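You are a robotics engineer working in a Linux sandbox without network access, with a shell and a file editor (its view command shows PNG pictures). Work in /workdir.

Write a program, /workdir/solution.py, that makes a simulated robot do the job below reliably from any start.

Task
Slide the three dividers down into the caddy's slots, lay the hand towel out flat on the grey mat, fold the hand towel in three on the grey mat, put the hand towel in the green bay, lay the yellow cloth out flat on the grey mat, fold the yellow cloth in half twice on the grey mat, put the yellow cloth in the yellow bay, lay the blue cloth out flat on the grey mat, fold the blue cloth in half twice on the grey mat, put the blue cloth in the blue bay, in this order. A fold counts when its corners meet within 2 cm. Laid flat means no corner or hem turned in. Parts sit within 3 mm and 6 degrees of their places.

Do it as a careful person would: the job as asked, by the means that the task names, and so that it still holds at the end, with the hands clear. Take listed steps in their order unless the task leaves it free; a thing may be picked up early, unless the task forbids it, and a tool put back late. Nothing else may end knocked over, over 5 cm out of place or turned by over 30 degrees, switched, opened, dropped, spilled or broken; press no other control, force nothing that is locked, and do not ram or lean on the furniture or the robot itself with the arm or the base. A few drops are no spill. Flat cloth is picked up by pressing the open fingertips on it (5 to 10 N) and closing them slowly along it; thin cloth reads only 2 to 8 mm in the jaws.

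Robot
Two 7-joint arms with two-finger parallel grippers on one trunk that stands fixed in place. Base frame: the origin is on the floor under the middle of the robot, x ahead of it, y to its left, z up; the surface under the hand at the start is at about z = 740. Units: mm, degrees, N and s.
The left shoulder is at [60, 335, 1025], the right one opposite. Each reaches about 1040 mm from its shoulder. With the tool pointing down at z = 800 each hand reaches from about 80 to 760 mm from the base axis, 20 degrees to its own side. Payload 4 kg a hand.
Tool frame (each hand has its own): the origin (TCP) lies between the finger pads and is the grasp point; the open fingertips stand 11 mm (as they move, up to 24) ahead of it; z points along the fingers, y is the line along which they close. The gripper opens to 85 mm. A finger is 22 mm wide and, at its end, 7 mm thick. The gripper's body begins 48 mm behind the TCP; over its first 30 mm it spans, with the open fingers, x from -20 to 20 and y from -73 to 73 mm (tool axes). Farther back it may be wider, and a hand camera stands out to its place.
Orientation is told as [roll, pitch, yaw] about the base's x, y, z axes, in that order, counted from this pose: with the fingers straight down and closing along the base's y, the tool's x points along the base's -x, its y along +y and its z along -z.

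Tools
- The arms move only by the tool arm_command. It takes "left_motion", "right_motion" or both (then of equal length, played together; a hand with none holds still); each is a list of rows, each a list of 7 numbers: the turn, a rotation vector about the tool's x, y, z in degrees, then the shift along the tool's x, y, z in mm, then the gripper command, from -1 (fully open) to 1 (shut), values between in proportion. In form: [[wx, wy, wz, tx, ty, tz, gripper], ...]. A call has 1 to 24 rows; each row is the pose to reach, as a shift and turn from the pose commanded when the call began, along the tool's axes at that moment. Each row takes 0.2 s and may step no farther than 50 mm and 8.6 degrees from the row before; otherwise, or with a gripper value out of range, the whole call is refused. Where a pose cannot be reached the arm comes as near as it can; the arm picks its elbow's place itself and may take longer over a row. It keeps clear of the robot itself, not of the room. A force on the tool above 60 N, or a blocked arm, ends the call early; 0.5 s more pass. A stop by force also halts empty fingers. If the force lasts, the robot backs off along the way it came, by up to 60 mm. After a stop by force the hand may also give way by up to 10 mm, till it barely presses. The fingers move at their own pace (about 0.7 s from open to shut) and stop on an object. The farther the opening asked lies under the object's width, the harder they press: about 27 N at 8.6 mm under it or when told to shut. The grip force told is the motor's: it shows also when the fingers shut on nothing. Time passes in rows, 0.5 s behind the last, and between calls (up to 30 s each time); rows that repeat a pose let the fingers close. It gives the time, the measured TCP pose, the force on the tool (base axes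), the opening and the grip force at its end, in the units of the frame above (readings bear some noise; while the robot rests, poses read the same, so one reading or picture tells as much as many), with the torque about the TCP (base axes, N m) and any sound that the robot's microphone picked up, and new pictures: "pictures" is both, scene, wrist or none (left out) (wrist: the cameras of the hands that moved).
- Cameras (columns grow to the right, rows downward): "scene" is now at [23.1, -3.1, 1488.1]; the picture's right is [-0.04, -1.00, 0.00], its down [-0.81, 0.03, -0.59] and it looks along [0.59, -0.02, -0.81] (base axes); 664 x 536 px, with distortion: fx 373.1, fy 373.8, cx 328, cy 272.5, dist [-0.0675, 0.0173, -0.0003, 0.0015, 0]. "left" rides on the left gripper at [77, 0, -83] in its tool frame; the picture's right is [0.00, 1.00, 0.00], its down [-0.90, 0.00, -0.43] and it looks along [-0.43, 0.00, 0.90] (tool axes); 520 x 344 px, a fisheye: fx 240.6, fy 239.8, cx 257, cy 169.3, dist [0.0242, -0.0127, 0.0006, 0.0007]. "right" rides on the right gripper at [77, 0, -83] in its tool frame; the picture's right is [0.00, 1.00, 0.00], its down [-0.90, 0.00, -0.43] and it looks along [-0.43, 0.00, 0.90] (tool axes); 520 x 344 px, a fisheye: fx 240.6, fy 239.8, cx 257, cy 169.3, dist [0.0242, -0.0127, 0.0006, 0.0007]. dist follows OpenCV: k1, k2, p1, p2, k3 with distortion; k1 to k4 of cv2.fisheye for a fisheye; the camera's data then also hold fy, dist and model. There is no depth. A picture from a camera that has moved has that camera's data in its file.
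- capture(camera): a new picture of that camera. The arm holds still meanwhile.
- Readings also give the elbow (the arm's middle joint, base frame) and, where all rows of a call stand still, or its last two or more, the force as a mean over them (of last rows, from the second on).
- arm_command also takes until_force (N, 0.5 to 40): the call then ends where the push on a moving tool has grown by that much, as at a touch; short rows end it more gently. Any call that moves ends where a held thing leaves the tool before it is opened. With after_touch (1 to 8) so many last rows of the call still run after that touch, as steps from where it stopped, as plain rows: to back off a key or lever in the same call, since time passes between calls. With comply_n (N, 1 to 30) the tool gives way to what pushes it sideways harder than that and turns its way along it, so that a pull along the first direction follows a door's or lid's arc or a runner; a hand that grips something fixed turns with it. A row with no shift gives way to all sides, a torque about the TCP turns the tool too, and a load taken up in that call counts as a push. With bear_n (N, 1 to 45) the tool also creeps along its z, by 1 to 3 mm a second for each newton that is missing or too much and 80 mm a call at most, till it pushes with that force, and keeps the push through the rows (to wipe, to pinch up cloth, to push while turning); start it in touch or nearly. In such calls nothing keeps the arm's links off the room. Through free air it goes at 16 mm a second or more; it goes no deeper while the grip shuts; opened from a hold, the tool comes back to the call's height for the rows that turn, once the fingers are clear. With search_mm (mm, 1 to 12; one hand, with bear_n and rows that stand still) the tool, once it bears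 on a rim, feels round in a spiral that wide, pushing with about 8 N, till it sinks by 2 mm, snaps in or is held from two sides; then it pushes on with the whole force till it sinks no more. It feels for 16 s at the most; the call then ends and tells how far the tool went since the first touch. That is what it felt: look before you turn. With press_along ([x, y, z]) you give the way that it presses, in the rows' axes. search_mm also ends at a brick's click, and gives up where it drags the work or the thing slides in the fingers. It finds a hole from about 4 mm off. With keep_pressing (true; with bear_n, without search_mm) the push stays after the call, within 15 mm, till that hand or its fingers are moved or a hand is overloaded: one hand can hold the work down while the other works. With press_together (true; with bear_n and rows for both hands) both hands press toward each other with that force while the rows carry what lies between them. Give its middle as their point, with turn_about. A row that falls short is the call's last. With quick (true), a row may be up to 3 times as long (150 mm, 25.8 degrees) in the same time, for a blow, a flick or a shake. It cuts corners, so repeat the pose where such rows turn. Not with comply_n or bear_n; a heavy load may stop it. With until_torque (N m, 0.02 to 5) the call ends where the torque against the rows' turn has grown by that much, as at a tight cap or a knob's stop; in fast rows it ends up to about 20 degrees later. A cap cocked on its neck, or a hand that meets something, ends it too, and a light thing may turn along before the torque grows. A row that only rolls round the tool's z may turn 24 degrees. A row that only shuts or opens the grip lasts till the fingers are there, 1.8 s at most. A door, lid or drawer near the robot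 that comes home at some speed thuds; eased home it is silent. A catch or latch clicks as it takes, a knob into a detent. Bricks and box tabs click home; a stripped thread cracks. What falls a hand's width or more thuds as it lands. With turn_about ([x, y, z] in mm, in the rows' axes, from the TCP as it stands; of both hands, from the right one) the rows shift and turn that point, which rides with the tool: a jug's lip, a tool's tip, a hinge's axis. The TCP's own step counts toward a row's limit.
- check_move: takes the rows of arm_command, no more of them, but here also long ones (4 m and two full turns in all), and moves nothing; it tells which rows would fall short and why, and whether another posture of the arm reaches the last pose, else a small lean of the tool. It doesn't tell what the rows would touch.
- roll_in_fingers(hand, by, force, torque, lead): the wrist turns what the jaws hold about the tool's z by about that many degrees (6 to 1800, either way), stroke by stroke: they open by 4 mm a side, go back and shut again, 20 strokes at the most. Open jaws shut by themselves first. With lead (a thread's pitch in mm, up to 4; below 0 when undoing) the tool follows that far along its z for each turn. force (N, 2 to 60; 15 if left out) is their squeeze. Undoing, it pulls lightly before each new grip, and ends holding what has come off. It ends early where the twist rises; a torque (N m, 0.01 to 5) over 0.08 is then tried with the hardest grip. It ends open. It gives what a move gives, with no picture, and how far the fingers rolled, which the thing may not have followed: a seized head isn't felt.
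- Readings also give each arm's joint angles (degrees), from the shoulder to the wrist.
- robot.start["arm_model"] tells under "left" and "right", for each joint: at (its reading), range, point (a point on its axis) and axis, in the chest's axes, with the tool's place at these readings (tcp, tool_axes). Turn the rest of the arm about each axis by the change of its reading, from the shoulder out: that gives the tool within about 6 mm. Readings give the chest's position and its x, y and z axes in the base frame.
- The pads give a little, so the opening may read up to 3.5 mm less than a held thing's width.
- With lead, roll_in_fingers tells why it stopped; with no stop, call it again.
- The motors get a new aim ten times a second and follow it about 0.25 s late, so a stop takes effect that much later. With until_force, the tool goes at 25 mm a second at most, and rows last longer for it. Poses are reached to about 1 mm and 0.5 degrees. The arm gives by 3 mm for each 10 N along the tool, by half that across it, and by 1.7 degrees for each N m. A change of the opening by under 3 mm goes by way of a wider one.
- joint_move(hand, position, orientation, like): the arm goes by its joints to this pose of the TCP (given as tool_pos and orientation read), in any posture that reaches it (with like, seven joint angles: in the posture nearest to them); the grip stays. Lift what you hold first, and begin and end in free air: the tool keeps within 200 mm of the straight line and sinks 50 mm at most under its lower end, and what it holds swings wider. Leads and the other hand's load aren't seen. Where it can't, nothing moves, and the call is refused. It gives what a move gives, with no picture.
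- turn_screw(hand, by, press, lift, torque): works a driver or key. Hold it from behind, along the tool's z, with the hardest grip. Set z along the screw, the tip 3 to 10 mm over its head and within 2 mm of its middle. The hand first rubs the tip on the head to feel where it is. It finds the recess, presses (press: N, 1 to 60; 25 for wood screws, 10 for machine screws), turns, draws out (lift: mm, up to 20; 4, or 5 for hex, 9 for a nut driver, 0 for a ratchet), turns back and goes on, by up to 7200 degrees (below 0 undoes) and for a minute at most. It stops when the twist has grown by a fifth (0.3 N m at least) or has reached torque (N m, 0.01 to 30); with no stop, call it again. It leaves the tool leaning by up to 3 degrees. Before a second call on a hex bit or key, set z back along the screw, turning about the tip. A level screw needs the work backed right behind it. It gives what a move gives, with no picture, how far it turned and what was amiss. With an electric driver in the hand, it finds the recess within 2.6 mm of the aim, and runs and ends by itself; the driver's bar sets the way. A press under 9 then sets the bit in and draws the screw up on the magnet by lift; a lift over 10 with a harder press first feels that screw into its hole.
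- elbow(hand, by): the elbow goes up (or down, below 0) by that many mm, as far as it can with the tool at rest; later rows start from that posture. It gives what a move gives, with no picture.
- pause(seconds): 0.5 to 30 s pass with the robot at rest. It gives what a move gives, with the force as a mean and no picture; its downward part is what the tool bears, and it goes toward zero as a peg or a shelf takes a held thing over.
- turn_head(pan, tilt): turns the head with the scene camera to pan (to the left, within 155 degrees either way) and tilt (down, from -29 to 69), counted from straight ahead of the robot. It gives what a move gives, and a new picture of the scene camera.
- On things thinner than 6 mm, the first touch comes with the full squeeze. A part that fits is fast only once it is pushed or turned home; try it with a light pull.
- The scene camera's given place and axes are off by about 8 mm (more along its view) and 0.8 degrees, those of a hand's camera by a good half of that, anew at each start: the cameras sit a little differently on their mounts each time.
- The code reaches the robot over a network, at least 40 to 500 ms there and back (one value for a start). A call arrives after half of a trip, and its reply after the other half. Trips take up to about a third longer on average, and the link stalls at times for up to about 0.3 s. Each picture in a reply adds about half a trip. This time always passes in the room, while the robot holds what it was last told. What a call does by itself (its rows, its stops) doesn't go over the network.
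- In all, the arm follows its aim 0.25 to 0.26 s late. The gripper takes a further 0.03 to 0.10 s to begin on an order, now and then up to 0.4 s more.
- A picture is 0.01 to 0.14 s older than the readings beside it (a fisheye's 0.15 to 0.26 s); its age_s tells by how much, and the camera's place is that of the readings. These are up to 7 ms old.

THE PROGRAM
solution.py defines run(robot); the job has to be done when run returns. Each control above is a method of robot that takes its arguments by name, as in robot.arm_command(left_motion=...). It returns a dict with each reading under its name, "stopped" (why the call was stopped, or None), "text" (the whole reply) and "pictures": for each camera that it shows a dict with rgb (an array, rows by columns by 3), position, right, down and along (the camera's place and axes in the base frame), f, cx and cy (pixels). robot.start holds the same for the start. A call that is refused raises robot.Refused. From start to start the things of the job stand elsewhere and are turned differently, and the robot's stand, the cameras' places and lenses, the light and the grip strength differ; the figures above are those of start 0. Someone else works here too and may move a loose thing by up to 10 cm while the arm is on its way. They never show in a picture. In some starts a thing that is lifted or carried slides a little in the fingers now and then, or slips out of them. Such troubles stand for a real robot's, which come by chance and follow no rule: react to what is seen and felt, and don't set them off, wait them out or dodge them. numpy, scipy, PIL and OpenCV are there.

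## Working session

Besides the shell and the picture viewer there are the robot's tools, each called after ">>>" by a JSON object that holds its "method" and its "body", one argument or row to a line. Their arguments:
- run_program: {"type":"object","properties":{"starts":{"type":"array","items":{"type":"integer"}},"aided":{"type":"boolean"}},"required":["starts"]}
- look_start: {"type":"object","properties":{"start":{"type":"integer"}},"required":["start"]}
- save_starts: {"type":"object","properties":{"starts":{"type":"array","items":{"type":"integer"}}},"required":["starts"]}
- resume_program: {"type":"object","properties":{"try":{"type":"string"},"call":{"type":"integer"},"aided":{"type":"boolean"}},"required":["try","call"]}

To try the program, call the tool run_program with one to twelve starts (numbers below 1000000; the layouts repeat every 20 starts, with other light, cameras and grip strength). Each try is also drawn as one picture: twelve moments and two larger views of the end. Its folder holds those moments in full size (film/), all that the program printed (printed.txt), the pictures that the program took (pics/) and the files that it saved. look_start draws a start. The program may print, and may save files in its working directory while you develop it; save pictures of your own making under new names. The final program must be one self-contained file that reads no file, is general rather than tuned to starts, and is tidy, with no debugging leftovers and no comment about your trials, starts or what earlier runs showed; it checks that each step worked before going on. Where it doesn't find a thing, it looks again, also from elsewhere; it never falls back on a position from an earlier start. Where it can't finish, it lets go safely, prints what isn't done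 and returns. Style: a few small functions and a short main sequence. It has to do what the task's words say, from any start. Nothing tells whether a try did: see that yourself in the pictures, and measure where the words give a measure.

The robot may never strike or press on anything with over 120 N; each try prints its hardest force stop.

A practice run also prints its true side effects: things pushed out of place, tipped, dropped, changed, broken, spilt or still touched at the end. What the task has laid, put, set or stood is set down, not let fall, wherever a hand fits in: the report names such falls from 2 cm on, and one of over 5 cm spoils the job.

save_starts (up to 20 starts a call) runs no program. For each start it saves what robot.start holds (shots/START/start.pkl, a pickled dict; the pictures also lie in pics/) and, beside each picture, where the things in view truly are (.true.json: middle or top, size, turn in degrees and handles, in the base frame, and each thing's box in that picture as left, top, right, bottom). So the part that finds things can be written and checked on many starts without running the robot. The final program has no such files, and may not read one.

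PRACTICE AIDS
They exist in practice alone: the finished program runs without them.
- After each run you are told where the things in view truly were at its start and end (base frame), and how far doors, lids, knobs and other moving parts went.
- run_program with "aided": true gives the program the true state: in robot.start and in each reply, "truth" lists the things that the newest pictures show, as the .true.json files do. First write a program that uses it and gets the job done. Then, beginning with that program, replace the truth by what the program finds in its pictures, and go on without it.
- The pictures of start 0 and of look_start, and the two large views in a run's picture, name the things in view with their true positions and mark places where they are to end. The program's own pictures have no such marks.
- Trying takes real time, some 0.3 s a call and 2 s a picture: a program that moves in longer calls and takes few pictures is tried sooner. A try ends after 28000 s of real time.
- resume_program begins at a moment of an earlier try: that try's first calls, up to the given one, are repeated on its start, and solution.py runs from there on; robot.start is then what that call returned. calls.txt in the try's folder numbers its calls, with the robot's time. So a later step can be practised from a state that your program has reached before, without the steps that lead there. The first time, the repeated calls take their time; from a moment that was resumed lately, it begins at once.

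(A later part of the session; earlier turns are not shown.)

```bash
cd /workdir && cat src/sight.py src/caddy.py
```

```text
# ---------------------------------------------------------------- seeing cloth

SIZES = {"green": np.array([346.0, 246.0]), "yellow": np.array([245.0, 245.0]), "blue": np.array([245.0, 245.0])}
HUES = {"green": (-0.475, -0.38), "yellow": (0.215, -0.87), "blue": (-0.415, 0.43)}     # against the mat's
Corner = namedtuple("Corner", "tip at score")


class Outline:
    """A cloth's outline on the mat, counter-clockwise in steps of 1 mm, with the shading inside it."""

    def __init__(self, mask, points, top):
        self.mask, self.grid = mask, points
        self.shade = ndimage.gaussian_filter(np.log(top[..., 1] + 4.0), 1.0)
        cell = points[1, 0, 0] - points[0, 0, 0]
        self.depth = cell * ndimage.distance_transform_edt(mask)
        rim = max(cv2.findContours(np.uint8(mask), cv2.RETR_EXTERNAL, cv2.CHAIN_APPROX_NONE)[0], key=len)[:, 0, ::-1]
        rim = ndimage.gaussian_filter1d(points[0, 0] + cell * rim, 1.2, axis=0, mode="wrap")
        rim = np.vstack([rim, rim[:1]])
        rim = rim if cv2.contourArea(np.float32(rim), True) > 0 else rim[::-1]
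        run = np.concatenate([[0], length(np.diff(rim, axis=0)).cumsum()])
        self.rim = np.column_stack([np.interp(np.arange(run[-1]), run, column) for column in rim.T])
        self.area = mask.sum() * cell ** 2
        self.middle = points[mask].mean(0)

    def stretch(self, first, last):
        return self.rim.take(range(first, last + 1) if first < last else range(first, last - 1, -1), 0, mode="wrap")

    def nearest(self, point):
        return self.rim[length(self.rim - point).argmin()]

    def edge(self, at):
        """A point of the outline and the way that is outward there."""
        piece = self.stretch(at - 10, at + 10)
        return piece[10], bearing(piece[-1] - piece[0]) - 90

    def bow(self, first, last):
        """How far a stretch of the outline strays from a straight line."""
        piece = self.stretch(first, last)
        return np.abs(local([*piece[0], bearing(piece[-1] - piece[0])], piece)[:, 1]).max()

    def corners(self):
        """The outline's tips, those first that look most like the cloth's own corners."""
        ahead, behind = np.roll(self.rim, -18, 0) - self.rim, self.rim - np.roll(self.rim, 18, 0)
        turns = wrap(bearing(ahead.T) - bearing(behind.T))
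        tips = np.flatnonzero((turns == ndimage.maximum_filter1d(turns, 31, mode="wrap")) & (turns > min(35, turns.max() - 1)))
        return sorted((Corner(self.rim[at], at, self.cornerness(at)) for at in tips), key=lambda corner: -corner.score)

    def cornerness(self, at):
        """A cloth's own corner is sharp, square, straight-edged and evenly lit; a fold's is seldom all of that."""
        arms = [self.stretch(at + 5 * k, at + 34 * k) for k in (-1, 1)]
        ways = [unit(arm[15:].mean(0) - arm[:15].mean(0)) for arm in arms]
        normals = np.array([(-way[1], way[0]) for way in ways])
        bent = max(np.std(arm @ normal) for arm, normal in zip(arms, normals))
        tip = np.linalg.lstsq(normals, [arm.mean(0) @ normal for arm, normal in zip(arms, normals)], rcond=None)[0]
        blunt = length(self.stretch(at - 10, at + 10) - tip).min()
        angle = np.degrees(np.arccos(np.clip(ways[0] @ ways[1], -1, 1)))
        near = self.shade[(self.depth > 4) & (length(self.grid - self.rim[at]) < 55)]
        uneven = np.ptp(np.percentile(near, (2, 98))) if near.size else 1.0
        shape = np.exp(-((angle - 90) / 16) ** 2 - (bent / 0.9) ** 2 - (max(blunt - 2, 0) / 2.5) ** 2)
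        return shape * (0.4 + 0.6 * np.exp(-(uneven / 0.17) ** 2))

    def figure(self, way):
        """The corners of the four-sided figure that fits best: rear left, rear right, front right, front left along way."""
        middle, _, turn = cv2.minAreaRect(np.float32(self.rim))
        lines = []
        for outward in way + wrap(turn - way, 90) + np.array([90, 180, 270, 0]):
            out, along = local([*middle, outward], self.rim).T
            side = (out / out.max() > np.abs(along) / along.max()) & (np.abs(along) < 0.88 * along.max())
            slope, offset = np.polyfit(along[side], out[side], 1) if side.sum() > 9 else (0, out.max())
            normal = placed([0, 0, outward], (1, -slope))
            lines.append([*normal, -offset - normal @ middle])
        crossings = np.cross(lines, np.roll(lines, -1, 0))
        return crossings[:, :2] / crossings[:, 2:]

    def sides(self, way=90):
        """The lengths of the figure's sides, along way and across it in turn."""
        figure = self.figure(way)
        return length(figure - np.roll(figure, 1, 0))

    def lack(self, corner):
        return length(self.nearest(corner) - corner)

    def seams(self):
        """How plainly the edge of a layer shows well inside the outline."""
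        valleys = ndimage.gaussian_filter(self.shade, 3.0) - ndimage.gaussian_filter(self.shade, 0.8)
        return np.sort(valleys[self.depth > 15])[-30:].min(initial=1.0)

    def misfit(self):
        """How far the outline and the figure's border lie apart at the most."""
        figure = self.figure(90)
        border = np.linspace(figure, np.roll(figure, 1, 0), 120).reshape(-1, 1, 2)
        gaps = length(border - self.rim)
        return max(gaps.min(0).max(), gaps.min(1).max())


def likeness(room, view, colour):
    """For each pixel: 0 if it has the mat's hue, 1 if it has this cloth's, under a half for all else."""
    hue, table = hues(view.rgb), at_height(TABLE, room.mat)
    mat = np.median(view.sample(hue, table)[room.free & (view.sample(view.clear, table) > 0.9)], axis=0)
    along, across = np.moveaxis(local([*mat, bearing(HUES[colour])], hue) / length(HUES[colour]), -1, 0)
    return np.float32(along - 1.5 * np.maximum(np.abs(across) - 0.15, 0)) * view.clear


def trace(room, view, colour, points, rise=3.0):
    """The outline of the cloth of this colour, outside its own bay, on a grid of points so high over the mat; or None."""
    level = at_height(points, room.mat + rise)
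    like = view.sample(likeness(room, view, colour), level)
    outside = ~room.in_bay(colour, points, 14) & room.on_mat(points, 60)
    core = largest(ndimage.binary_opening((like > 0.7) & outside, iterations=2))
    mask = ndimage.binary_fill_holes(largest((like > 0.48) & ndimage.binary_dilation(core, iterations=5) & outside))
    if mask.mean() * np.ptp(points, axis=(0, 1)).prod() > 2500:
        return Outline(mask, points, view.sample(view.rgb, level))


def spot_cloth(room, colour):
    """A cloth's outline as the head's camera sees it, with the hands out of the way."""
    room.reach(PARK, OPEN)
    for view in room.rig.head_views():
        room.track_caddy(view)
        outline = trace(room, view, colour, TABLE)
        if outline:
            room.map_mat(view, outline.mask)
            return outline
    raise Trouble(f"the {colour} cloth is not to be seen")


def hover(room, rim, margin, lowest=320):
    """Takes the nearer hand's camera to where it sees all within a margin of these points from above. Gives the hand."""
    rig = room.rig
    hand = min(HANDS, key=lambda h: length(rim.mean(0) - SHOULDER[h][:2]))
    poses = []
    for yaw, pitch in product(range(0, 360, 15), (0, 10, 20)):
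        low, high = np.percentile(local([0, 0, yaw], rim), (0, 100), axis=0)
        middle, half = placed([0, 0, yaw], (low + high) / 2), (high - low) / 2 + margin
        poses.append(rig.overlook(hand, at_height(middle, room.mat), max(2.25 * half[0], 1.3 * half[1], lowest), yaw, pitch, 9))
    room.reach({hand: min(poses, key=lambda p: 10 * strain(hand, p) + p[2] + 2 * abs(p[4] - 10)
                          + 0.5 * abs(wind(hand, p) - 200) + 0.3 * abs(wind(hand, p) - wind(hand, rig.pose(hand))))}, OPEN)
    return hand


def view_cloth(room, colour, rim=None, lowest=320):
    """A cloth's outline as a hand's camera sees it; rim is where it should be, if that is known."""
    for margin in (30, 50, 70, 90):
        rim = spot_cloth(room, colour).rim if rim is None else rim
        view, points = room.rig.look(hover(room, rim, margin, lowest)), grid(rim.min(0) - 130, rim.max(0) + 130, 1.0)
        outline = trace(room, view, colour, points)
        rim = outline and outline.rim
        if outline and not outline.mask[[0, -1]].any() and not outline.mask[:, [0, -1]].any():
            if view.sample(cv2.erode(view.clear, np.ones((7, 7)), borderValue=0), at_height(rim, room.mat + 3)[None]).min() > 0.5:
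                layers, layer = min(SIZES[colour].prod() / outline.area, 4), 1.5 if colour != "green" and outline.misfit() < 15 else 3
                return trace(room, view, colour, points, layers * layer) or outline
    raise Trouble(f"the {colour} cloth is not to be seen whole")


def view_bay(room, colour):
    """A view into a bay, always from the same place over it, which also corrects the caddy's pose."""
    middle, half = BAYS[colour]
    for _ in range(2):
        if not room.sure:
            room.reach(PARK, OPEN)
            room.find_caddy()
        eye, way = at_height(placed(room.caddy, middle), room.mat), wrap(room.caddy[2], 180)
        poses = [room.rig.overlook("right", eye, max(260, 1.6 * half[1]), yaw, pitch, 9) for yaw in (way, way + 180) for pitch in (0, 10)]
        room.reach({"right": easiest("right", poses)}, OPEN)
        view = room.sight_caddy("right")
        if room.sure:
            break
    return view


def trace_in_bay(room, colour):
    """The outline of the cloth in its own bay, or None. It is paler than the floor was, and its shadow is darker."""
    view, (empty, caddy), (middle, half) = view_bay(room, colour), room.empty[colour], BAYS[colour]
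    points = grid(*placed(room.caddy, middle) + np.outer((-1, 1), [max(half) + 40] * 2), 1.0)
    now, before = (cv2.GaussianBlur(np.float32(seen.sample(seen.rgb, at_height(spots, room.mat + FLOOR + 8))), (0, 0), 1.0)
                   for seen, spots in ((view, points), (empty, placed(caddy, local(room.caddy, points)))))
    changes = (hues(before) - hues(now)) @ HUES[colour] / length(HUES[colour]) ** 2, np.log((now.max(-1) + 4) / (before.max(-1) + 4))
    inside = room.in_bay(colour, points)
    paler, lighter = (change - np.median(change[room.in_bay(colour, points, 30) & ~inside]) for change in changes)
    cloth = ndimage.binary_opening(inside & (paler > 0.14) & (paler + lighter.clip(None, 0) / 2 > 0.14), iterations=3)
    floor = ~inside | (paler + lighter < -0.12) & (paler < 0.25) | ndimage.binary_opening(paler < 0.02, iterations=2)
    picture = np.uint8(np.clip(128 + 200 * np.dstack([paler, lighter, paler + lighter]), 0, 255))
    mask = ndimage.binary_closing(cv2.watershed(picture, np.int32(np.where(cloth, 2, floor))) == 2, iterations=3)
    if largest(mask).sum() > 2500:
        return Outline(ndimage.binary_fill_holes(largest(mask)), points, now)


def find_cloth(room, colour, rim):
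    """A cloth's outline, on the mat or else in its own bay."""
    try:
        return view_cloth(room, colour, rim)
    except Trouble:
        outline = trace_in_bay(room, colour)
        if not outline:
            raise
        return outline


# ---------------------------------------------------------------- the caddy

# In the caddy's own frame: each bay's middle and half sizes, and the middles of the slots.
BAYS = {"green": ((89.0, 0.0), (74.0, 177.0)), "yellow": ((-76.0, -90.0), (87.0, 87.0)),
        "blue": ((-76.0, 90.0), (87.0, 87.0))}
SLOTS = ((13.0, -91.0), (-77.6, 0.0), (13.0, 91.0))
CADDY_HALF = np.array([167.0, 181.0])
POST = np.array([13.0, 0.0])
FLOOR, RIM = 4.0, 34.0              # heights over the mat
# Views for calibration: the camera's place (outward from the shoulder, aside, up) and the wrist's turn.
SURVEY_VIEWS = ((-150, 0, 210, 45), (-50, -140, 170, 100), (0, 0, 230, 150), (90, 0, 190, 200), (-50, 140, 170, 270))
TABLE = grid((100, -800), (1100, 800), 5.0)


def rough_caddy(view, z):
    """The caddy's pose from the pattern of its bays, and the share of that pattern that is seen."""
    top = view.sample(view.rgb, at_height(TABLE, z))
    return peak(TABLE, *matches(np.dstack([tint(top, colour) > 0.17 for colour in BAYS]), TABLE,
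                                lambda p: np.dstack([(np.abs(p - mid) < half).all(-1) for mid, half in BAYS.values()]),
                                (250, 250), range(-180, 180, 4)))


def bay_edges(view, pose, z, span):
    """The bays' edges in a picture: points in the caddy's frame, their outward normals, the pixels where they show."""
    found = []
    eye, steps, light = local(pose, view.origin), np.linspace(-span, span, 41), view.rgb.max(2)
    for colour, (mid, half) in BAYS.items():
        strength = tint(view.rgb, colour)
        for axis, sign in ((0, 1), (0, -1), (1, 1), (1, -1)):
            normal = np.eye(2)[axis] * sign
            along = np.arange(14 - half[1 - axis], half[1 - axis] - 13, 8.0)
            points = mid + normal * half[axis] + np.outer(along, np.eye(2)[1 - axis])
            if CADDY_HALF[axis] - 8 < points[0] @ normal < eye @ normal:
                continue
            points, facing = points[length(points - POST) > 25], (points[0] - eye) @ normal > 25
            lines = at_height(placed(pose, points[:, None] + steps[:, None] * normal), z)
            for point, line, row, lit in zip(points, view.project(lines), view.sample(strength, lines, np.nan),
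                                             view.sample(light, lines)):
                dim, coloured = lit.min() < 0.55 * lit[0], row[:5].mean() > 0.17
                row = row * lit if dim else row
                level = row[:5].mean()
                if coloured and np.isfinite(row).all() and row[-3:].min() < level / 3 < row[0] / 2 and (facing or not dim):
                    k = np.argmax(row < level / 2)
                    share = (row[k - 1] - level / 2) / (row[k - 1] - row[k])
                    found.append((point, normal, line[k - 1] + share * (line[k] - line[k - 1])))
    return [np.array(column) for column in zip(*found)]


def fit_caddy(pictures, pose, z, mount, calibrate=False, spans=(22, 8, 4), doubt=6.0):
    """The caddy's pose from one camera's pictures, with that camera's mount; the pose is None if they don't fit."""
    def unpack(x):
        return x[:3], x[4:] if calibrate else mount

    def misfit(x):
        pose, mount = unpack(x)
        errors = [mount / ([0.02] * 3 + [12.0] * 3), [x[3] + 0.4], (pose - start) * [1, 1, 3] / doubt]
        for picture, (points, normals, pixels) in edges:
            view = View(picture, mount)
            seen = view.on_level(pixels, z)
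            gaps = ((local(pose, seen) - points) * normals).sum(1)
            errors.append(gaps * view.focal[0] / length(seen - view.origin) - x[3])
        return np.concatenate(errors)

    start, x = pose, np.concatenate([pose, [0.0], mount if calibrate else []])
    for span in spans:
        edges = [(p, bay_edges(View(p, unpack(x)[1]), x[:3], z, span)) for p in pictures]
        edges = [(picture, found) for picture, found in edges if found]
        fit = least_squares(misfit, x, loss="soft_l1", f_scale=0.4, x_scale="jac", max_nfev=25)
        x = fit.x
    near = np.abs(fit.fun[10:]) < 0.8
    sound = edges and near.mean() > 0.5 and np.abs(np.vstack([found[1] for _, found in edges]))[near].sum(0).min() >= 6
    return unpack(x) if sound else (None, mount)


def bare_mat(view, z, caddy):
    """Which points of TABLE show nothing but the mat, which is the plain grey surface round the caddy."""
    top = cv2.GaussianBlur(view.sample(view.rgb, at_height(TABLE, z)).astype(np.float32), (0, 0), 0.7)
    hue, beyond = hues(top), (np.abs(local(caddy, TABLE)) - CADDY_HALF).max(-1)
    plain = (ndimage.gaussian_gradient_magnitude(np.log(top[..., 1] + 4), 0.7) < 0.035) & (beyond > 0)
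    near = plain & (beyond > 30) & (beyond < 250) & (length(hue) < 0.25) & (top.max(-1) > 70)
    return largest(plain & (length(hue - np.median(hue[near], axis=0)) < 0.08))


def largest(mask):
    labels, count = ndimage.label(mask)
    return labels == np.bincount(labels[mask]).argmax() if count else mask


class Room:
    """What is known of the workplace."""

    def __init__(self, rig):
        self.rig = rig
        self.mat = 740.0
        self.caddy = None
        self.sure = False           # whether a hand's camera has confirmed the caddy's pose
        self.free = None            # where on TABLE the mat shows
        self.blocked = np.zeros(TABLE.shape[:2], bool)      # where the cloth in hand has no room
        self.gaps = None            # how far each point of TABLE is from a blocked one
        self.filled = []            # the slots that have their dividers
        self.let_go = np.zeros(2)   # where cloth was last let go
        self.empty = {}             # for each bay: a view of it before it was filled, and the caddy's pose then
        self.setbacks = 0           # how many moves in a row have gone wrong
        self.chance = np.random.default_rng(0)      # varies the choice of holds, so that a bad one is not tried for ever

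    def park(self, *hands):
        """Lifts the hands clear, and only then opens them and takes them out of the head camera's way."""
        rig = self.rig
        for hand in hands:
            for _ in range(3):
                now = rig.pose(hand)
                if length(now[:3] - PARK[hand][:3]) < 10 and not rig.twisted(hand) and length(rig.drift(hand)) < 45:
                    break
                clear = shifted(now, dz=max(self.mat + 150 - now[2], 0))
                if now[2] < self.mat + 140 and rig.move({hand: clear}):
                    continue
                if rig.opening[hand] < OPEN:
                    rig.grip([hand], OPEN, rows=1)
                rig.swing(hand, PARK[hand])

    def reach(self, poses, opening=None):
        """Takes the hands through free air to these poses; a hand that has none gets out of the other's way."""
        rig, goals = self.rig, {**PARK, **poses}
        if "right" not in poses and goals["left"][1] > 60:
            goals["right"] = STANDBY
        for attempt in range(4):
            self.park(*[hand for hand in HANDS if rig.twisted(hand) and not rig.holds(hand)])
            low = [hand for hand in HANDS if rig.pose(hand)[2] < self.mat + 90]
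            if low:
                rig.move({hand: shifted(rig.pose(hand), dz=self.mat + 110 - rig.pose(hand)[2]) for hand in low})
            paths, depth = rig.route(goals)
            if depth > 8 and attempt == 0:
                self.park(*[hand for hand in HANDS if not rig.holds(hand)])
            elif depth > 12:
                raise Trouble("the arms are in each other's way")
            elif rig.move(paths, 245, opening, rest=1):
                if "left the tool" not in rig.last["stopped"]:
                    break
            elif attempt or not any(map(rig.twisted, poses)):
                return rig.settle(*HANDS)
        raise Trouble("a hand was stopped on its way")

    def find_caddy(self):
        """Finds the caddy with the head's camera, turning the head if need be."""
        if not any(self.track_caddy(view, 0.45, 14) for view in self.rig.head_views()):
            raise Trouble("the caddy is not to be seen")

    def track_caddy(self, view, least=0.6, leeway=20):
        """Whether a view of the head's camera shows this share of the caddy; notes it if that has moved."""
        pose, share = rough_caddy(view, self.mat + FLOOR)
        marks = box((0, 0), 0, *CADDY_HALF)
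        if share > least and (self.caddy is None or length(placed(pose, marks) - placed(self.caddy, marks)).max() > leeway):
            self.caddy, self.sure = pose, False
        return share > least

    def in_caddy(self, points, margin=0):
        return (np.abs(local(self.caddy, points)) < CADDY_HALF + margin).all(-1)

    def in_bay(self, colour, points, margin=0):
        middle, half = BAYS[colour]
        return (np.abs(local(self.caddy, points) - middle) < np.add(half, margin)).all(-1)

    def sight_caddy(self, hand):
        """Corrects the caddy's pose by a picture from a hand's camera, if that fits it, and gives that view."""
        picture = self.rig.picture(hand)
        pose, mount = fit_caddy([picture], self.caddy, self.mat + FLOOR, self.rig.mounts[hand])
        self.sure = pose is not None
        if self.sure:
            self.caddy = pose
        return View(picture, mount)

    def walls(self):
        """Points all along the caddy's walls and the dividers that are home."""
        rim = box((0, 0), 0, *2 * CADDY_HALF)
        ends = [*zip(rim, np.roll(rim, 1, 0)), *[(POST, 2 * np.array(slot) - POST) for slot in self.filled]]
        return placed(self.caddy, np.vstack([np.linspace(*pair, 40) for pair in ends]))

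    def map_mat(self, view, cloth=np.zeros(TABLE.shape[:2], bool)):
        """Notes where the mat is free, its faint printed lines included. What lies under a cloth and its shadow is as it was."""
        bare, square = bare_mat(view, self.mat, self.caddy), np.ones((3, 3))
        self.free = bare | ~ndimage.binary_opening(~bare, square, border_value=1)
        cloth, shadow = (ndimage.binary_dilation(cloth, square, steps) for steps in (1, 6))
        blocked = np.where(shadow, self.blocked, ~self.free) | self.in_caddy(TABLE, 3)
        blocked = ndimage.binary_opening(blocked, square, 2, border_value=1)
        self.blocked = blocked | ndimage.binary_dilation(blocked & ~shadow, square, 5, ~self.free & ~cloth)
        self.gaps = 5 * ndimage.distance_transform_edt(~self.blocked)

    def intrusions(self, cover):
        """How deep each of these balls lies in the mat or in what stands on it."""
        over = cover[:, 2] - self.mat
        return cover[:, 3] - np.minimum(over, np.hypot(lookup(self.gaps, TABLE, cover[:, :2]), (over - RIM - 4).clip(0)))

    def on_mat(self, points, margin=0):
        """Which points lie within the outline of the free mat and the caddy, or a margin beyond it."""
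        known = self.free | self.in_caddy(TABLE)
        hull = cv2.fillConvexPoly(np.zeros(known.shape, np.float32), cv2.convexHull(cv2.findNonZero(np.uint8(known))), 1)
        return lookup(np.float32(5 * ndimage.distance_transform_edt(hull == 0) <= margin), TABLE, points) > 0.5

    def free_spot(self, half, wish):
        """The middle, nearest to wish, of an upright box of free mat; where there is none, of the freest box."""
        size = 2 * np.round(np.asarray(half) / 5).astype(int) + 1
        taken = ndimage.uniform_filter(np.float32(self.blocked), size, mode="constant", cval=1) * size.prod()
        cost = 20 * np.maximum(taken - 2, 0) + length(TABLE - wish) + 10 * (TABLE[..., 0] - wish[0] - 150).clip(0)
        return TABLE[np.unravel_index(cost.argmin(), cost.shape)]

    def feel_floor(self, hand):
        """Learns the mat's height by touching the floor of the green bay."""
        spot = placed(self.caddy, BAYS["green"][0])
        above = np.array([*spot, self.mat + 70, 0, 0, bearing(spot - SHOULDER[hand][:2]) + SIDE[hand] * 70])
        self.rig.travel({hand: above}, self.mat + 130, opening=0)
        if not self.rig.move({hand: shifted(above, dz=-80)}, speed=20, until_force=3):
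            raise Trouble("the caddy's floor was not felt")
        self.mat = self.rig.pose(hand)[2] + 0.3 * self.rig.force(hand)[2] - TIP - FLOOR
        self.rig.move({hand: above}, opening=OPEN)

    def calibrate(self, hand):
        """Learns how a hand's camera sits on its mount from several views of the caddy."""
        rig, pictures = self.rig, []
        away = bearing(self.caddy[:2] - SHOULDER[hand][:2])
        for out, aside, height, turn in SURVEY_VIEWS:
            eye = at_height(placed([*self.caddy[:2], away], (out, aside * SIDE[hand])), self.mat + height)
            rig.move({hand: rig.viewpoint(hand, eye, away + SIDE[hand] * turn)}, opening=OPEN, rest=1)
            pictures.append(rig.picture(hand))
        pose, rig.mounts[hand] = fit_caddy(pictures, self.caddy, self.mat + FLOOR, rig.mounts[hand], True, (30, 12, 6, 4))
        self.sure = pose is not None
        if self.sure:
            self.caddy = pose
        return self.sure

    def survey(self):
        """Finds the caddy and the mat's height, and calibrates the hands' cameras on the caddy."""
        self.park(*HANDS)
        self.find_caddy()
        self.map_mat(self.rig.look("scene"))
        self.feel_floor("right")
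        for hand in ("right", "left"):
            for _ in range(3):
                done = self.calibrate(hand)
                self.park(hand)
                if done:
                    break
                self.find_caddy()
            else:
                raise Trouble(f"the {hand} camera could not be calibrated")
        self.calibrate_head()

    def calibrate_head(self):
        rig = self.rig
        rig.mounts["scene"] = fit_caddy([rig.picture("scene")], self.caddy, self.mat + FLOOR, np.zeros(6), True, (30, 12, 6), 0.05)[1]
```

```bash
cd /workdir && cat src/base.py src/rig.py src/dev.py
```

```text
"""Slides three dividers into the caddy, then spreads, folds and stows the hand towel and two cloths.

Lengths are in mm and angles in degrees. A hand's pose is [x, y, z, roll, pitch, yaw], as the robot reads it;
a thing's pose on the table is [x, y, yaw].
"""
from collections import namedtuple
from contextlib import suppress
from itertools import combinations, permutations, product

import cv2
import numpy as np
from scipy import ndimage
from scipy.optimize import least_squares, minimize
from scipy.spatial.transform import Rotation

HANDS = ("left", "right")
SIDE = {"left": 1, "right": -1}
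SHOULDER = {"left": np.array([60.0, 335.0, 1025.0]), "right": np.array([60.0, -335.0, 1025.0])}
PARK = {"left": np.array([330.0, 560.0, 1020.0, 0, 0, 130.0]), "right": np.array([380.0, -400.0, 1020.0, 0, 0, -110.0])}
STANDBY = np.array([370.0, -215.0, 965.0, 0, 0, -30.0])        # where the right hand waits while the left one works
UPPER_ARM, FOREARM, WRIST = 421.0, 314.0, 310.0
ARM_SPAN = 718.0                    # the farthest that a wrist is sent from its shoulder
TIP = 23.0                          # the nearly shut fingertips stand this far ahead of the TCP
OPEN = 85.0
GRIPPER = np.array([(0, 0, 0, 22), (0, 45, -55, 28), (0, -45, -55, 28), (77, 0, -85, 35), (0, 0, -110, 48), (-42, 0, -122, 28),
                    (55, 0, -170, 42), (0, 0, -175, 52), (0, 0, -240, 58)], float)       # balls in the tool's frame
# Balls along the arm: the shares that wrist, elbow and shoulder have in their middles, and their radii.
LIMBS = np.array([(1 - k / 6, k / 6, 0, radius) for k, radius in enumerate((62, 59, 58, 58, 60, 68, 80))]
                 + [(0, k / 4, 1 - k / 4, 70 + 2.5 * k) for k in range(4)])


class Trouble(Exception):
    """A step did not work out."""


class Clash(Trouble):
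    """A move was not made, as the arms would meet on it."""


# ---------------------------------------------------------------- geometry

def heading(degrees):
    return np.array([np.cos(np.radians(degrees)), np.sin(np.radians(degrees))])


def bearing(vector):
    return np.degrees(np.arctan2(vector[1], vector[0]))


def wrap(degrees, period=360):
    return (degrees + period / 2) % period - period / 2


def length(vectors):
    return np.sqrt(np.square(vectors).sum(-1))


def unit(vector):
    return vector / (length(vector) + 1e-9)


def placed(pose, points):
    """Plane points, given in the frame of a thing at pose, in the base frame."""
    c, s = heading(pose[2])
    return np.asarray(points, float) @ np.array([[c, s], [-s, c]]) + pose[:2]


def local(pose, points):
    """The inverse of placed."""
    return placed([0, 0, -pose[2]], np.asarray(points, float)[..., :2] - pose[:2])


def box(middle, way, depth, breadth):
    """The corners of a rectangle that is so deep along way."""
    return placed([*middle, way], np.array([(1, 1), (-1, 1), (-1, -1), (1, -1)]) * (depth / 2, breadth / 2))


def at_height(points, z):
    points = np.asarray(points, float)[..., :2]
    return np.concatenate([points, np.broadcast_to(z, points.shape[:-1])[..., None]], -1)


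def grid(low, high, cell):
    return np.stack(np.meshgrid(*[np.arange(a, b + cell / 2, cell) for a, b in zip(low, high)], indexing="ij"), -1)


def tool_axes(pose):
    (cr, cp, cy), (sr, sp, sy) = heading(pose[3:]).tolist()
    return np.array([[-cy * cp, cy * sp * sr - sy * cr, -cy * sp * cr - sy * sr],
                     [-sy * cp, sy * sp * sr + cy * cr, -sy * sp * cr + cy * sr],
                     [sp, cp * sr, -cp * cr]])


def shifted(pose, dx=0.0, dy=0.0, dz=0.0):
    return np.asarray(pose, float) + [dx, dy, dz, 0, 0, 0]


def wind(hand, pose):
    """How far the wrist is wound, 0 to 360: at either end its last joint meets a stop."""
    return (SIDE[hand] * (pose[5] - bearing(pose[:2] - SHOULDER[hand][:2])) + 10) % 360


def winding(hand, before, after):
    """By how much the short turn from one pose to another winds the wrist."""
    swing = wrap(bearing(after[:2] - SHOULDER[hand][:2]) - bearing(before[:2] - SHOULDER[hand][:2]))
    return SIDE[hand] * (wrap(after[5] - before[5]) - swing)


def limbs(hand, pose):
    """Where the wrist and the elbow are, with the elbow up."""
    wrist = pose[:3] - WRIST * tool_axes(pose)[:, 2]
    arm = wrist - SHOULDER[hand]
    span = length(arm)
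    cosine = (span ** 2 + UPPER_ARM ** 2 - FOREARM ** 2) / (2 * span * UPPER_ARM)
    slope = np.arcsin(arm[2] / span) + np.arccos(min(cosine, 1))
    return wrist, SHOULDER[hand] + UPPER_ARM * np.array([*np.cos(slope) * unit(arm[:2]), np.sin(slope)])


def strain(hand, pose):
    """0 for a pose that the arm reaches with ease and its elbow up, else about how many mm or degrees are lacking."""
    wrist, elbow = limbs(hand, pose)
    span, bend = length(wrist - SHOULDER[hand]), np.degrees(np.arccos(unit(pose[:3] - wrist) @ unit(wrist - elbow)))
    ahead = (elbow - SHOULDER[hand])[:2] @ unit((wrist - SHOULDER[hand])[:2])
    at_chest = min(215 - wrist[0], 120 - SIDE[hand] * wrist[1])
    lacking = span - ARM_SPAN, 275 - span, abs(wind(hand, pose) - 189) - 156, bend - 108, (30 - ahead) / 5, at_chest
    return sum(max(lack, 0) for lack in lacking)


def balls(hand, pose, drift=None):
    """Balls, as rows of middle and radius, that cover a gripper and its arm; larger ones if the elbow's drift isn't known."""
    wrist, elbow = limbs(hand, pose)
    elbow, spare = (elbow, 24) if drift is None else (elbow + drift, 0)
    cover = np.concatenate([GRIPPER, LIMBS[:, :3] @ np.array([(*wrist, 0), (*elbow, spare), (*SHOULDER[hand], 0)])])
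    cover[:len(GRIPPER), :3] = pose[:3] + GRIPPER[:, :3] @ tool_axes(pose).T
    cover[len(GRIPPER):, 3] += LIMBS[:, 3]
    return cover


def other(hand):
    return HANDS[hand == "left"]


def overlaps(left, right):
    """How deep each ball of one arm lies in each ball of the other."""
    left, right = left[..., :, None, :], right[..., None, :, :]
    return left[..., 3] + right[..., 3] - length(left[..., :3] - right[..., :3])


# ---------------------------------------------------------------- the robot

class Arm:
    """An arm's joints, for foreseeing where its elbow goes."""

    def __init__(self, model, chest):
        self.zero, self.axes, self.tool = np.array(model["at"]), np.array(model["axis"]), np.array(model["tool_axes"]).T
        self.stops = np.transpose(model["range"])
        self.links = np.diff([*model["point"], model["tcp"]], axis=0, prepend=[np.negative(chest)])

    def elbows(self, angles, poses):
        """The elbow's places as the tool goes through these poses with the least turning of the joints."""
        found = []
        for pose in np.repeat(poses, 2, axis=0):
            frames = [np.eye(3)]
            for turn in Rotation.from_rotvec(self.axes * (angles - self.zero)[:, None], degrees=True).as_matrix():
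                frames.append(frames[-1] @ turn)
            points = np.einsum("nij,nj->ni", frames, self.links).cumsum(0)
            axes = np.einsum("nij,nj->ni", frames[:-1], self.axes)
            rates = np.vstack([np.cross(axes, points[-1] - points[:-1]).T / 300, axes.T])
            error = [*(pose[:3] - points[-1]) / 300, *Rotation.from_matrix(tool_axes(pose) @ (frames[-1] @ self.tool).T).as_rotvec()]
            change = np.degrees(rates.T @ np.linalg.solve(rates @ rates.T + 2e-3 * np.eye(6), error))
            angles = np.clip(angles + change.clip(-12, 12), *self.stops)
            found.append(points[3])
        return found[1::2]


def in_steps(paths, speed):
    """Paths of equally many poses, cut into steps that take one row each."""
    steps = [np.diff(path, axis=0) for path in paths]
    counts = np.max([np.maximum(length(s[:, :3]) / (0.2 * speed), length(s[:, 3:]) / 7.0) for s in steps], axis=0)
    marks = np.concatenate([[0], *[i + np.arange(1, n + 1) / n for i, n in enumerate(np.ceil(counts - 0.02).clip(1))]])
    return [np.column_stack([np.interp(marks, range(len(path)), column) for column in path.T]) for path in paths]


def schedule(costs):
    """The cheapest way from the first corner of a table to the last, going on by a row, a column or both; and its cost."""
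    best = {(0, 0): (0.0, [(0, 0)])}
    for i, j in list(np.ndindex(costs.shape))[1:]:
        cost, way = min((best[at] for at in ((i - 1, j - 1), (i - 1, j), (i, j - 1)) if at in best), key=lambda b: b[0])
        best[i, j] = cost + costs[i, j], way + [(i, j)]
    return best[costs.shape[0] - 1, costs.shape[1] - 1]


class Rig:
    """The robot, driven by poses in the base frame."""

    def __init__(self, robot):
        self.robot, self.last = robot, robot.start
        self.opening = dict.fromkeys(HANDS, OPEN)
        self.mounts = {camera: np.zeros(6) for camera in (*HANDS, "scene")}
        self.arms = {hand: Arm(robot.start["arm_model"][hand], robot.start["chest position"]) for hand in HANDS}
        self.seats = {}
        for hand in HANDS:
            picture, pose = robot.start["pictures"][hand], self.pose(hand)
            self.seats[hand] = np.array([picture["position"] - pose[:3], *[picture[k] for k in AXES]]) @ tool_axes(pose)

    def pose(self, hand):
        return np.array([*self.last[hand + "_tool_pos"], *self.last[hand + "_orientation"]], float)

    def width(self, hand):
        return self.last[hand + "_width"]

    def holds(self, hand):
        return self.opening[hand] == 0 and self.width(hand) > 0.7

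    def twisted(self, hand):
        """Whether the shoulder has turned over into the posture that leaves its joints little room."""
        first, _, third = np.abs(self.last[hand + "_joint angles"][:3])
        return first > 112 or third > 120

    def drift(self, hand):
        """How far the elbow is from its highest place."""
        return self.last[hand + "_elbow"] - limbs(hand, self.pose(hand))[1]

    def force(self, hand):
        return np.array(self.last.get(hand + "_mean force", self.last[hand + "_contact_force"]), float)

    def unwound(self, hand, poses):
        """The hand's pose and then these, with yaws that lead the wrist round the way that is free."""
        path = np.vstack([self.pose(hand), poses])
        winds = np.array([wind(hand, pose) for pose in path])
        guess = 185 - self.last[hand + "_joint angles"][6]
        winds[0] = guess + wrap(winds[0] - guess)
        for i in range(1, len(path)):
            short = wrap(path[i, 5] - path[i - 1, 5])
            near = winds[i - 1] + SIDE[hand] * short
            winds[i] = near + wrap(winds[i] - near) if abs(short) < 20 else winds[i]
            path[i, 5] = path[i - 1, 5] + short + SIDE[hand] * 360 * round((winds[i] - near) / 360)
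        return path

    def move(self, goals, speed=220.0, opening=None, rest=0, **options):
        """Takes the hands together through their poses (one or a list each). Tells why it stopped early, or None."""
        paths = dict(zip(goals, in_steps([self.unwound(hand, poses) for hand, poses in goals.items()], speed)))
        count = len(paths[next(iter(goals))]) - 1
        order = np.arange(1, count + rest + 1).clip(0, count)
        self.opening.update({hand: opening for hand in goals if opening is not None})
        for part in np.array_split(order, -(-len(order) // 24)):
            if self.command({hand: self.rows(hand, path[part]) for hand, path in paths.items()}, **options):
                break
        return self.last["stopped"]

    def drifts(self, hand, path):
        """How far the elbow will be from its highest place at each pose of a path."""
        elbows = self.arms[hand].elbows(np.array(self.last[hand + "_joint angles"]), path)
        return [elbow - limbs(hand, pose)[1] for pose, elbow in zip(path, elbows)]

    def sweep(self, hand, path):
        """The arm's balls at each pose of a path."""
        return np.array([balls(hand, *step) for step in zip(path, self.drifts(hand, path))])

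    def clash(self, goals):
        """How far the arms would run into each other on a move through these poses."""
        paths = dict(zip(goals, in_steps([self.unwound(hand, poses) for hand, poses in goals.items()], 240)))
        depth = overlaps(*[self.sweep(hand, paths.get(hand, [self.pose(hand)])) for hand in HANDS]).max((1, 2))
        return depth.max() - max(depth[0] - 5, 0)

    def route(self, goals):
        """Poses, row by row, that take both hands to their goals past each other; and how near that brings the arms."""
        options = {hand: [] for hand in HANDS}
        for hand, goal in goals.items():
            ends = self.pose(hand), goal
            asides = [shifted(end, *unit(PARK[hand][:2] - end[:2]) * min(length(PARK[hand][:2] - end[:2]), 160), 30) for end in ends]
            for poses in ([goal], [asides[0], goal], [asides[1], goal], [*asides, goal]):
                path, = in_steps([self.unwound(hand, poses)], 240)
                options[hand].append((path, self.sweep(hand, path)))
        plans = []
        for (left, left_balls), (right, right_balls) in product(*options.values()):
            depth = overlaps(left_balls[:, None], right_balls[None]).max((2, 3))
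            cost, way = schedule(1 + ((depth + 25).clip(0) / 12) ** 2)
            i, j = np.transpose(way)
            plans.append((cost, {"left": left[i[1:]], "right": right[j[1:]]}, depth[i, j].max() - max(depth[0, 0], 0)))
            if depth[i, j].max() < -25:
                break
        return min(plans, key=lambda plan: plan[0])[1:]

    def swing(self, hand, pose):
        """Takes a hand through free air to a pose, into the posture with the elbow up, which plain moves drift away from."""
        like = [-SIDE[hand] * bearing(pose[:2] - SHOULDER[hand][:2]) - 10, 35, -12, 85, 5, 60, 185 - wind(hand, pose)]
        try:
            self.last = self.robot.joint_move(hand=hand, position=pose[:3].tolist(), orientation=wrap(pose[3:]).tolist(),
                                              like=list(map(float, like)))
        except self.robot.Refused:
            self.move({hand: pose})

    def rows(self, hand, poses):
        """Rows for arm_command; if the arm lags far behind the first pose, the gap is closed bit by bit."""
        now = self.pose(hand)
        axes, rows = tool_axes(now), []
        for pose in np.asarray(poses):
            turn = Rotation.from_matrix(axes.T @ tool_axes(pose)).as_rotvec(degrees=True)
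            row = np.concatenate([turn, (pose[:3] - now[:3]) @ axes])
            before = rows[-1] if rows else np.zeros(6)
            step = row - before
            rows.append(before + step / max(1.0, length(step[:3]) / 8.4, length(step[3:]) / 49.0))
        return [[*map(float, row), grip_command(self.opening[hand])] for row in rows]

    def command(self, rows, **options):
        try:
            self.last = self.robot.arm_command(**{hand + "_motion": r for hand, r in rows.items()}, **options)
        except self.robot.Refused as refusal:
            raise Trouble(f"a move was refused: {refusal}") from None
        return self.last["stopped"]

    def grip(self, hands, opening, rows=2, follow=None, **options):
        """Moves the fingers to an opening over so many rows; follow may give a hand's pose for each opening on the way."""
        motions = {}
        for hand in hands:
            gaps = np.linspace(self.opening[hand], opening, rows + 1)[[*range(1, rows + 1), -1]]
            moves = self.rows(hand, [follow(hand, gap) for gap in gaps]) if follow else [[0.0] * 7] * len(gaps)
            motions[hand] = [[*move[:6], grip_command(gap)] for move, gap in zip(moves, gaps)]
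            self.opening[hand] = opening
        return self.command(motions, **options)

    def settle(self, *hands):
        """Brings an elbow that has drifted aside back up."""
        for hand in hands:
            if length(self.drift(hand)) > 70:
                with suppress(self.robot.Refused):
                    self.last = self.robot.elbow(hand=hand, by=float(np.clip(5 - self.drift(hand)[2], 5, 200)))

    def picture(self, camera):
        """A new picture; a hand's camera is placed by the hand's own reading, so that seeing and moving agree."""
        picture = dict(self.robot.capture(camera=camera)["pictures"][camera])
        if camera in HANDS:
            pose = self.pose(camera)
            seat = self.seats[camera] @ tool_axes(pose).T
            picture.update(zip(AXES, seat[1:]), position=pose[:3] + seat[0])
        return picture

    def look(self, camera):
        return View(self.picture(camera), self.mounts[camera])

    def head_views(self):
        """Views of the head's camera: straight ahead, to both sides, and ahead again."""
        for turn in (None, (25, 50), (-25, 50), (0, 54)):
            if turn or abs(self.last["head pan, tilt"][0]) > 12:
                pan, tilt = turn or (0, 54)
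                self.last = self.robot.turn_head(pan=pan, tilt=tilt)
            yield self.look("scene")

    def viewpoint(self, hand, eye, yaw, pitch=0.0):
        """The hand's pose that has its camera at eye."""
        pose = np.array([0, 0, 0, 0, pitch, yaw], float)
        pose[:3] = eye - tool_axes(pose) @ self.seats[hand][0]
        return pose

    def overlook(self, hand, point, height, yaw, pitch=0.0, aim=16.0):
        """The hand's pose that has its camera so high over a point, which it sees aim degrees off the fingers' line."""
        back = height * np.tan(np.radians(aim - pitch)) * heading(yaw)
        return self.viewpoint(hand, point + np.array([*-back, height]), yaw, pitch)

    def travel(self, goals, clear, **options):
        """Moves the hands by way of the height clear, or higher."""
        routes = {}
        for hand, goal in goals.items():
            now = self.pose(hand)
            routes[hand] = [shifted(now, dz=max(clear - now[2], 0)), shifted(goal, dz=max(clear - goal[2], 0)), goal]
        return self.move(routes, **options)


def grip_command(opening):
    return float(np.clip(1 - 2 * opening / OPEN, -1, 1))


# ---- development only
import pickle, time, sys, os, builtins, traceback
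np.set_printoptions(suppress=True, precision=1, linewidth=220)
_log = open("log.txt", "w"); _t0 = time.time(); _n = [0]; _clock = [0.0]
_fails = [0]; MAX_FAILS = [1000]
def print(*a, **k):
    if a and a[0] == "Trying again:":
        _fails[0] += 1
        if _fails[0] > MAX_FAILS[0]:
            builtins.print("GIVING UP", *a, file=_log, flush=True); raise SystemError("dev: too many troubles")
    builtins.print("[%d %.0fs r%.0f]" % (_n[0], _clock[0], time.time() - _t0), *a, file=_log, flush=True)
class Spy:
    def __init__(self, robot):
        self._r = robot; self.start = robot.start; self.Refused = robot.Refused; self.truth = robot.start.get("truth"); self.calls = open("spy.txt", "w")
    def __getattr__(self, name):
        f = getattr(self._r, name)
        def call(**k):
            _n[0] += 1
            r = f(**k)
            _clock[0] = r.get("clock", _clock[0])
            if r.get("truth"): self.truth = r["truth"]
            if name == "capture":
                return r
            if name != "check_move":
                builtins.print(_n[0], name, {a: (len(b) if "motion" in a else b) for a, b in k.items()}, r.get("clock"), *[(r[h + "_tool_pos"], r[h + "_orientation"], r[h + "_contact_force"], r[h + "_width"], r[h + "_grasp_force"], r[h + "_joint angles"]) for h in HANDS if h + "_motion" in k or k.get("hand") == h], r["stopped"], file=self.calls, flush=True)
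                odd = [l for l in r["text"].split("\n") if not l.startswith(("left", "right", "clock", "chest", "head", "stopped in row", "stops so far", "hardest press"))]
                if odd: print("TEXT", odd)
                if r["stopped"] and "as much as was asked" not in r["stopped"]: print("STOP", r["stopped"])
            return r
        return call
os.makedirs("v", exist_ok=True)
_pic = Rig.picture
def _picture(self, camera):
    p = _pic(self, camera)
    pickle.dump((camera, p, self.mounts[camera], {k: v for k, v in self.last.items() if k not in ("pictures", "text", "arm_model")}, dict(self.opening)), open("v/%04d.pkl" % _n[0], "wb"))
    return p
Rig.picture = _picture
def save_state(room, tag):
    d = {k: v for k, v in room.__dict__.items() if k != "rig"}
    pickle.dump((d, room.rig.mounts, room.rig.seats, dict(room.rig.opening)), open("state_%s.pkl" % tag, "wb"))
    print("STATE", tag)
def load_state(robot, path):
    d, mounts, seats, opening = pickle.load(open(path, "rb"))
    rig = Rig.__new__(Rig); rig.robot = robot; rig.last = robot.start; rig.mounts, rig.seats, rig.opening = mounts, seats, opening
    rig.arms = {hand: Arm(robot.start['arm_model'][hand], robot.start['chest position']) for hand in HANDS}
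    room = Room(rig); room.__dict__.update(d)
    if "left_tool_pos" not in rig.last:
        rig.last = robot.pause(seconds=0.5)
    return room
START = int(os.getcwd().split("start")[-1].split("_")[0]) if "start" in os.getcwd() else 0
os.makedirs("o", exist_ok=True)
def draw(outline, tag, marks=()):
    v, pts = outline.view, grid(outline.middle - 220, outline.middle + 219, 1.0)
    im = np.ascontiguousarray(v.sample(v.rgb, at_height(pts, 744))[::-1, ::-1, ::-1])
    px = lambda p: tuple(int(x) for x in (pts[-1, -1] - p)[::-1])
    for c in outline.corners():
        if c.score > 0.05:
            cv2.putText(im, "%d" % (100 * c.score), px(c.tip + 24 * unit(c.tip - outline.middle) + (-6, 12)), 0, 0.7, (0, 0, 0), 2)
    for m in marks:
        cv2.circle(im, px(np.asarray(m)[:2]), 10, (255, 0, 255), 1)
    cv2.putText(im, "%d:%d" % (START, _n[0]), (5, 25), 0, 0.9, (255, 255, 255), 2)
    cv2.putText(im, tag, (5, 430), 0, 0.85, (0, 0, 255), 2)
    cv2.imwrite("o/%04d.png" % _n[0], im)
LAST = [None]; TAG = [""]
_trace = trace
def trace(room, view, *a):
    o = _trace(room, view, *a)
    if o: o.view = view; LAST[0] = o
    return o
_view_bay = view_bay; BAY_VIEW = [None]
def view_bay(room, colour):
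    BAY_VIEW[0] = _view_bay(room, colour); print("BAYVIEW", colour, room.caddy); return BAY_VIEW[0]
_trace_in_bay = trace_in_bay
def trace_in_bay(room, colour):
    o = _trace_in_bay(room, colour)
    if o:
        o.view = BAY_VIEW[0]; LAST[0] = o
        print("INBAY", colour, o.sides(), "misfit %.1f seams %.3f" % (o.misfit(), o.seams()), "at", local(room.caddy, o.middle) - BAYS[colour][0], room.in_bay(colour, o.rim, 4).all())
    else: print("INBAY", colour, None)
    return o
_pinch = pinch
def pinch(room, aims, jaw, *more, **k):
    if LAST[0]: draw(LAST[0], TAG[0], aims.values())
    try:
        _pinch(room, aims, jaw, *more, **k)
    finally:
        print("PINCH", TAG[0], {h: (a[[0, 1, 3, 5]].round().tolist(), room.rig.width(h)) for h, a in aims.items()})
_clash = Rig.clash
def _c(self, goals):
    d = _clash(self, goals)
    if d > -5: print("CLASH", round(d), {h: (np.round(self.pose(h)).tolist(), np.round(g[-1]).tolist()) for h, g in goals.items()})
    return d
Rig.clash = _c
_route = Rig.route
def _r(self, goals):
    paths, d = _route(self, goals)
    if d > 3: print("ROUTE", round(d), [np.round(self.pose(h)).tolist() for h in HANDS], {h: np.round(g).tolist() for h, g in goals.items()})
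    return paths, d
Rig.route = _r
def logged(name):
    f = globals()[name]
    def g(*a, **k):
        r = f(*a, **k); print(name, r); return r
    globals()[name] = g
for _name in ("plate_in_plane", "look_at_bar", "seated"): logged(_name)
whole = globals().get("run")
def run(robot):
    try:
        dev(Spy(robot))
    except Exception:
        print("dev stop" if "dev: too" in traceback.format_exc() else traceback.format_exc()[-700:]); builtins.print(traceback.format_exc()[-80:])
```

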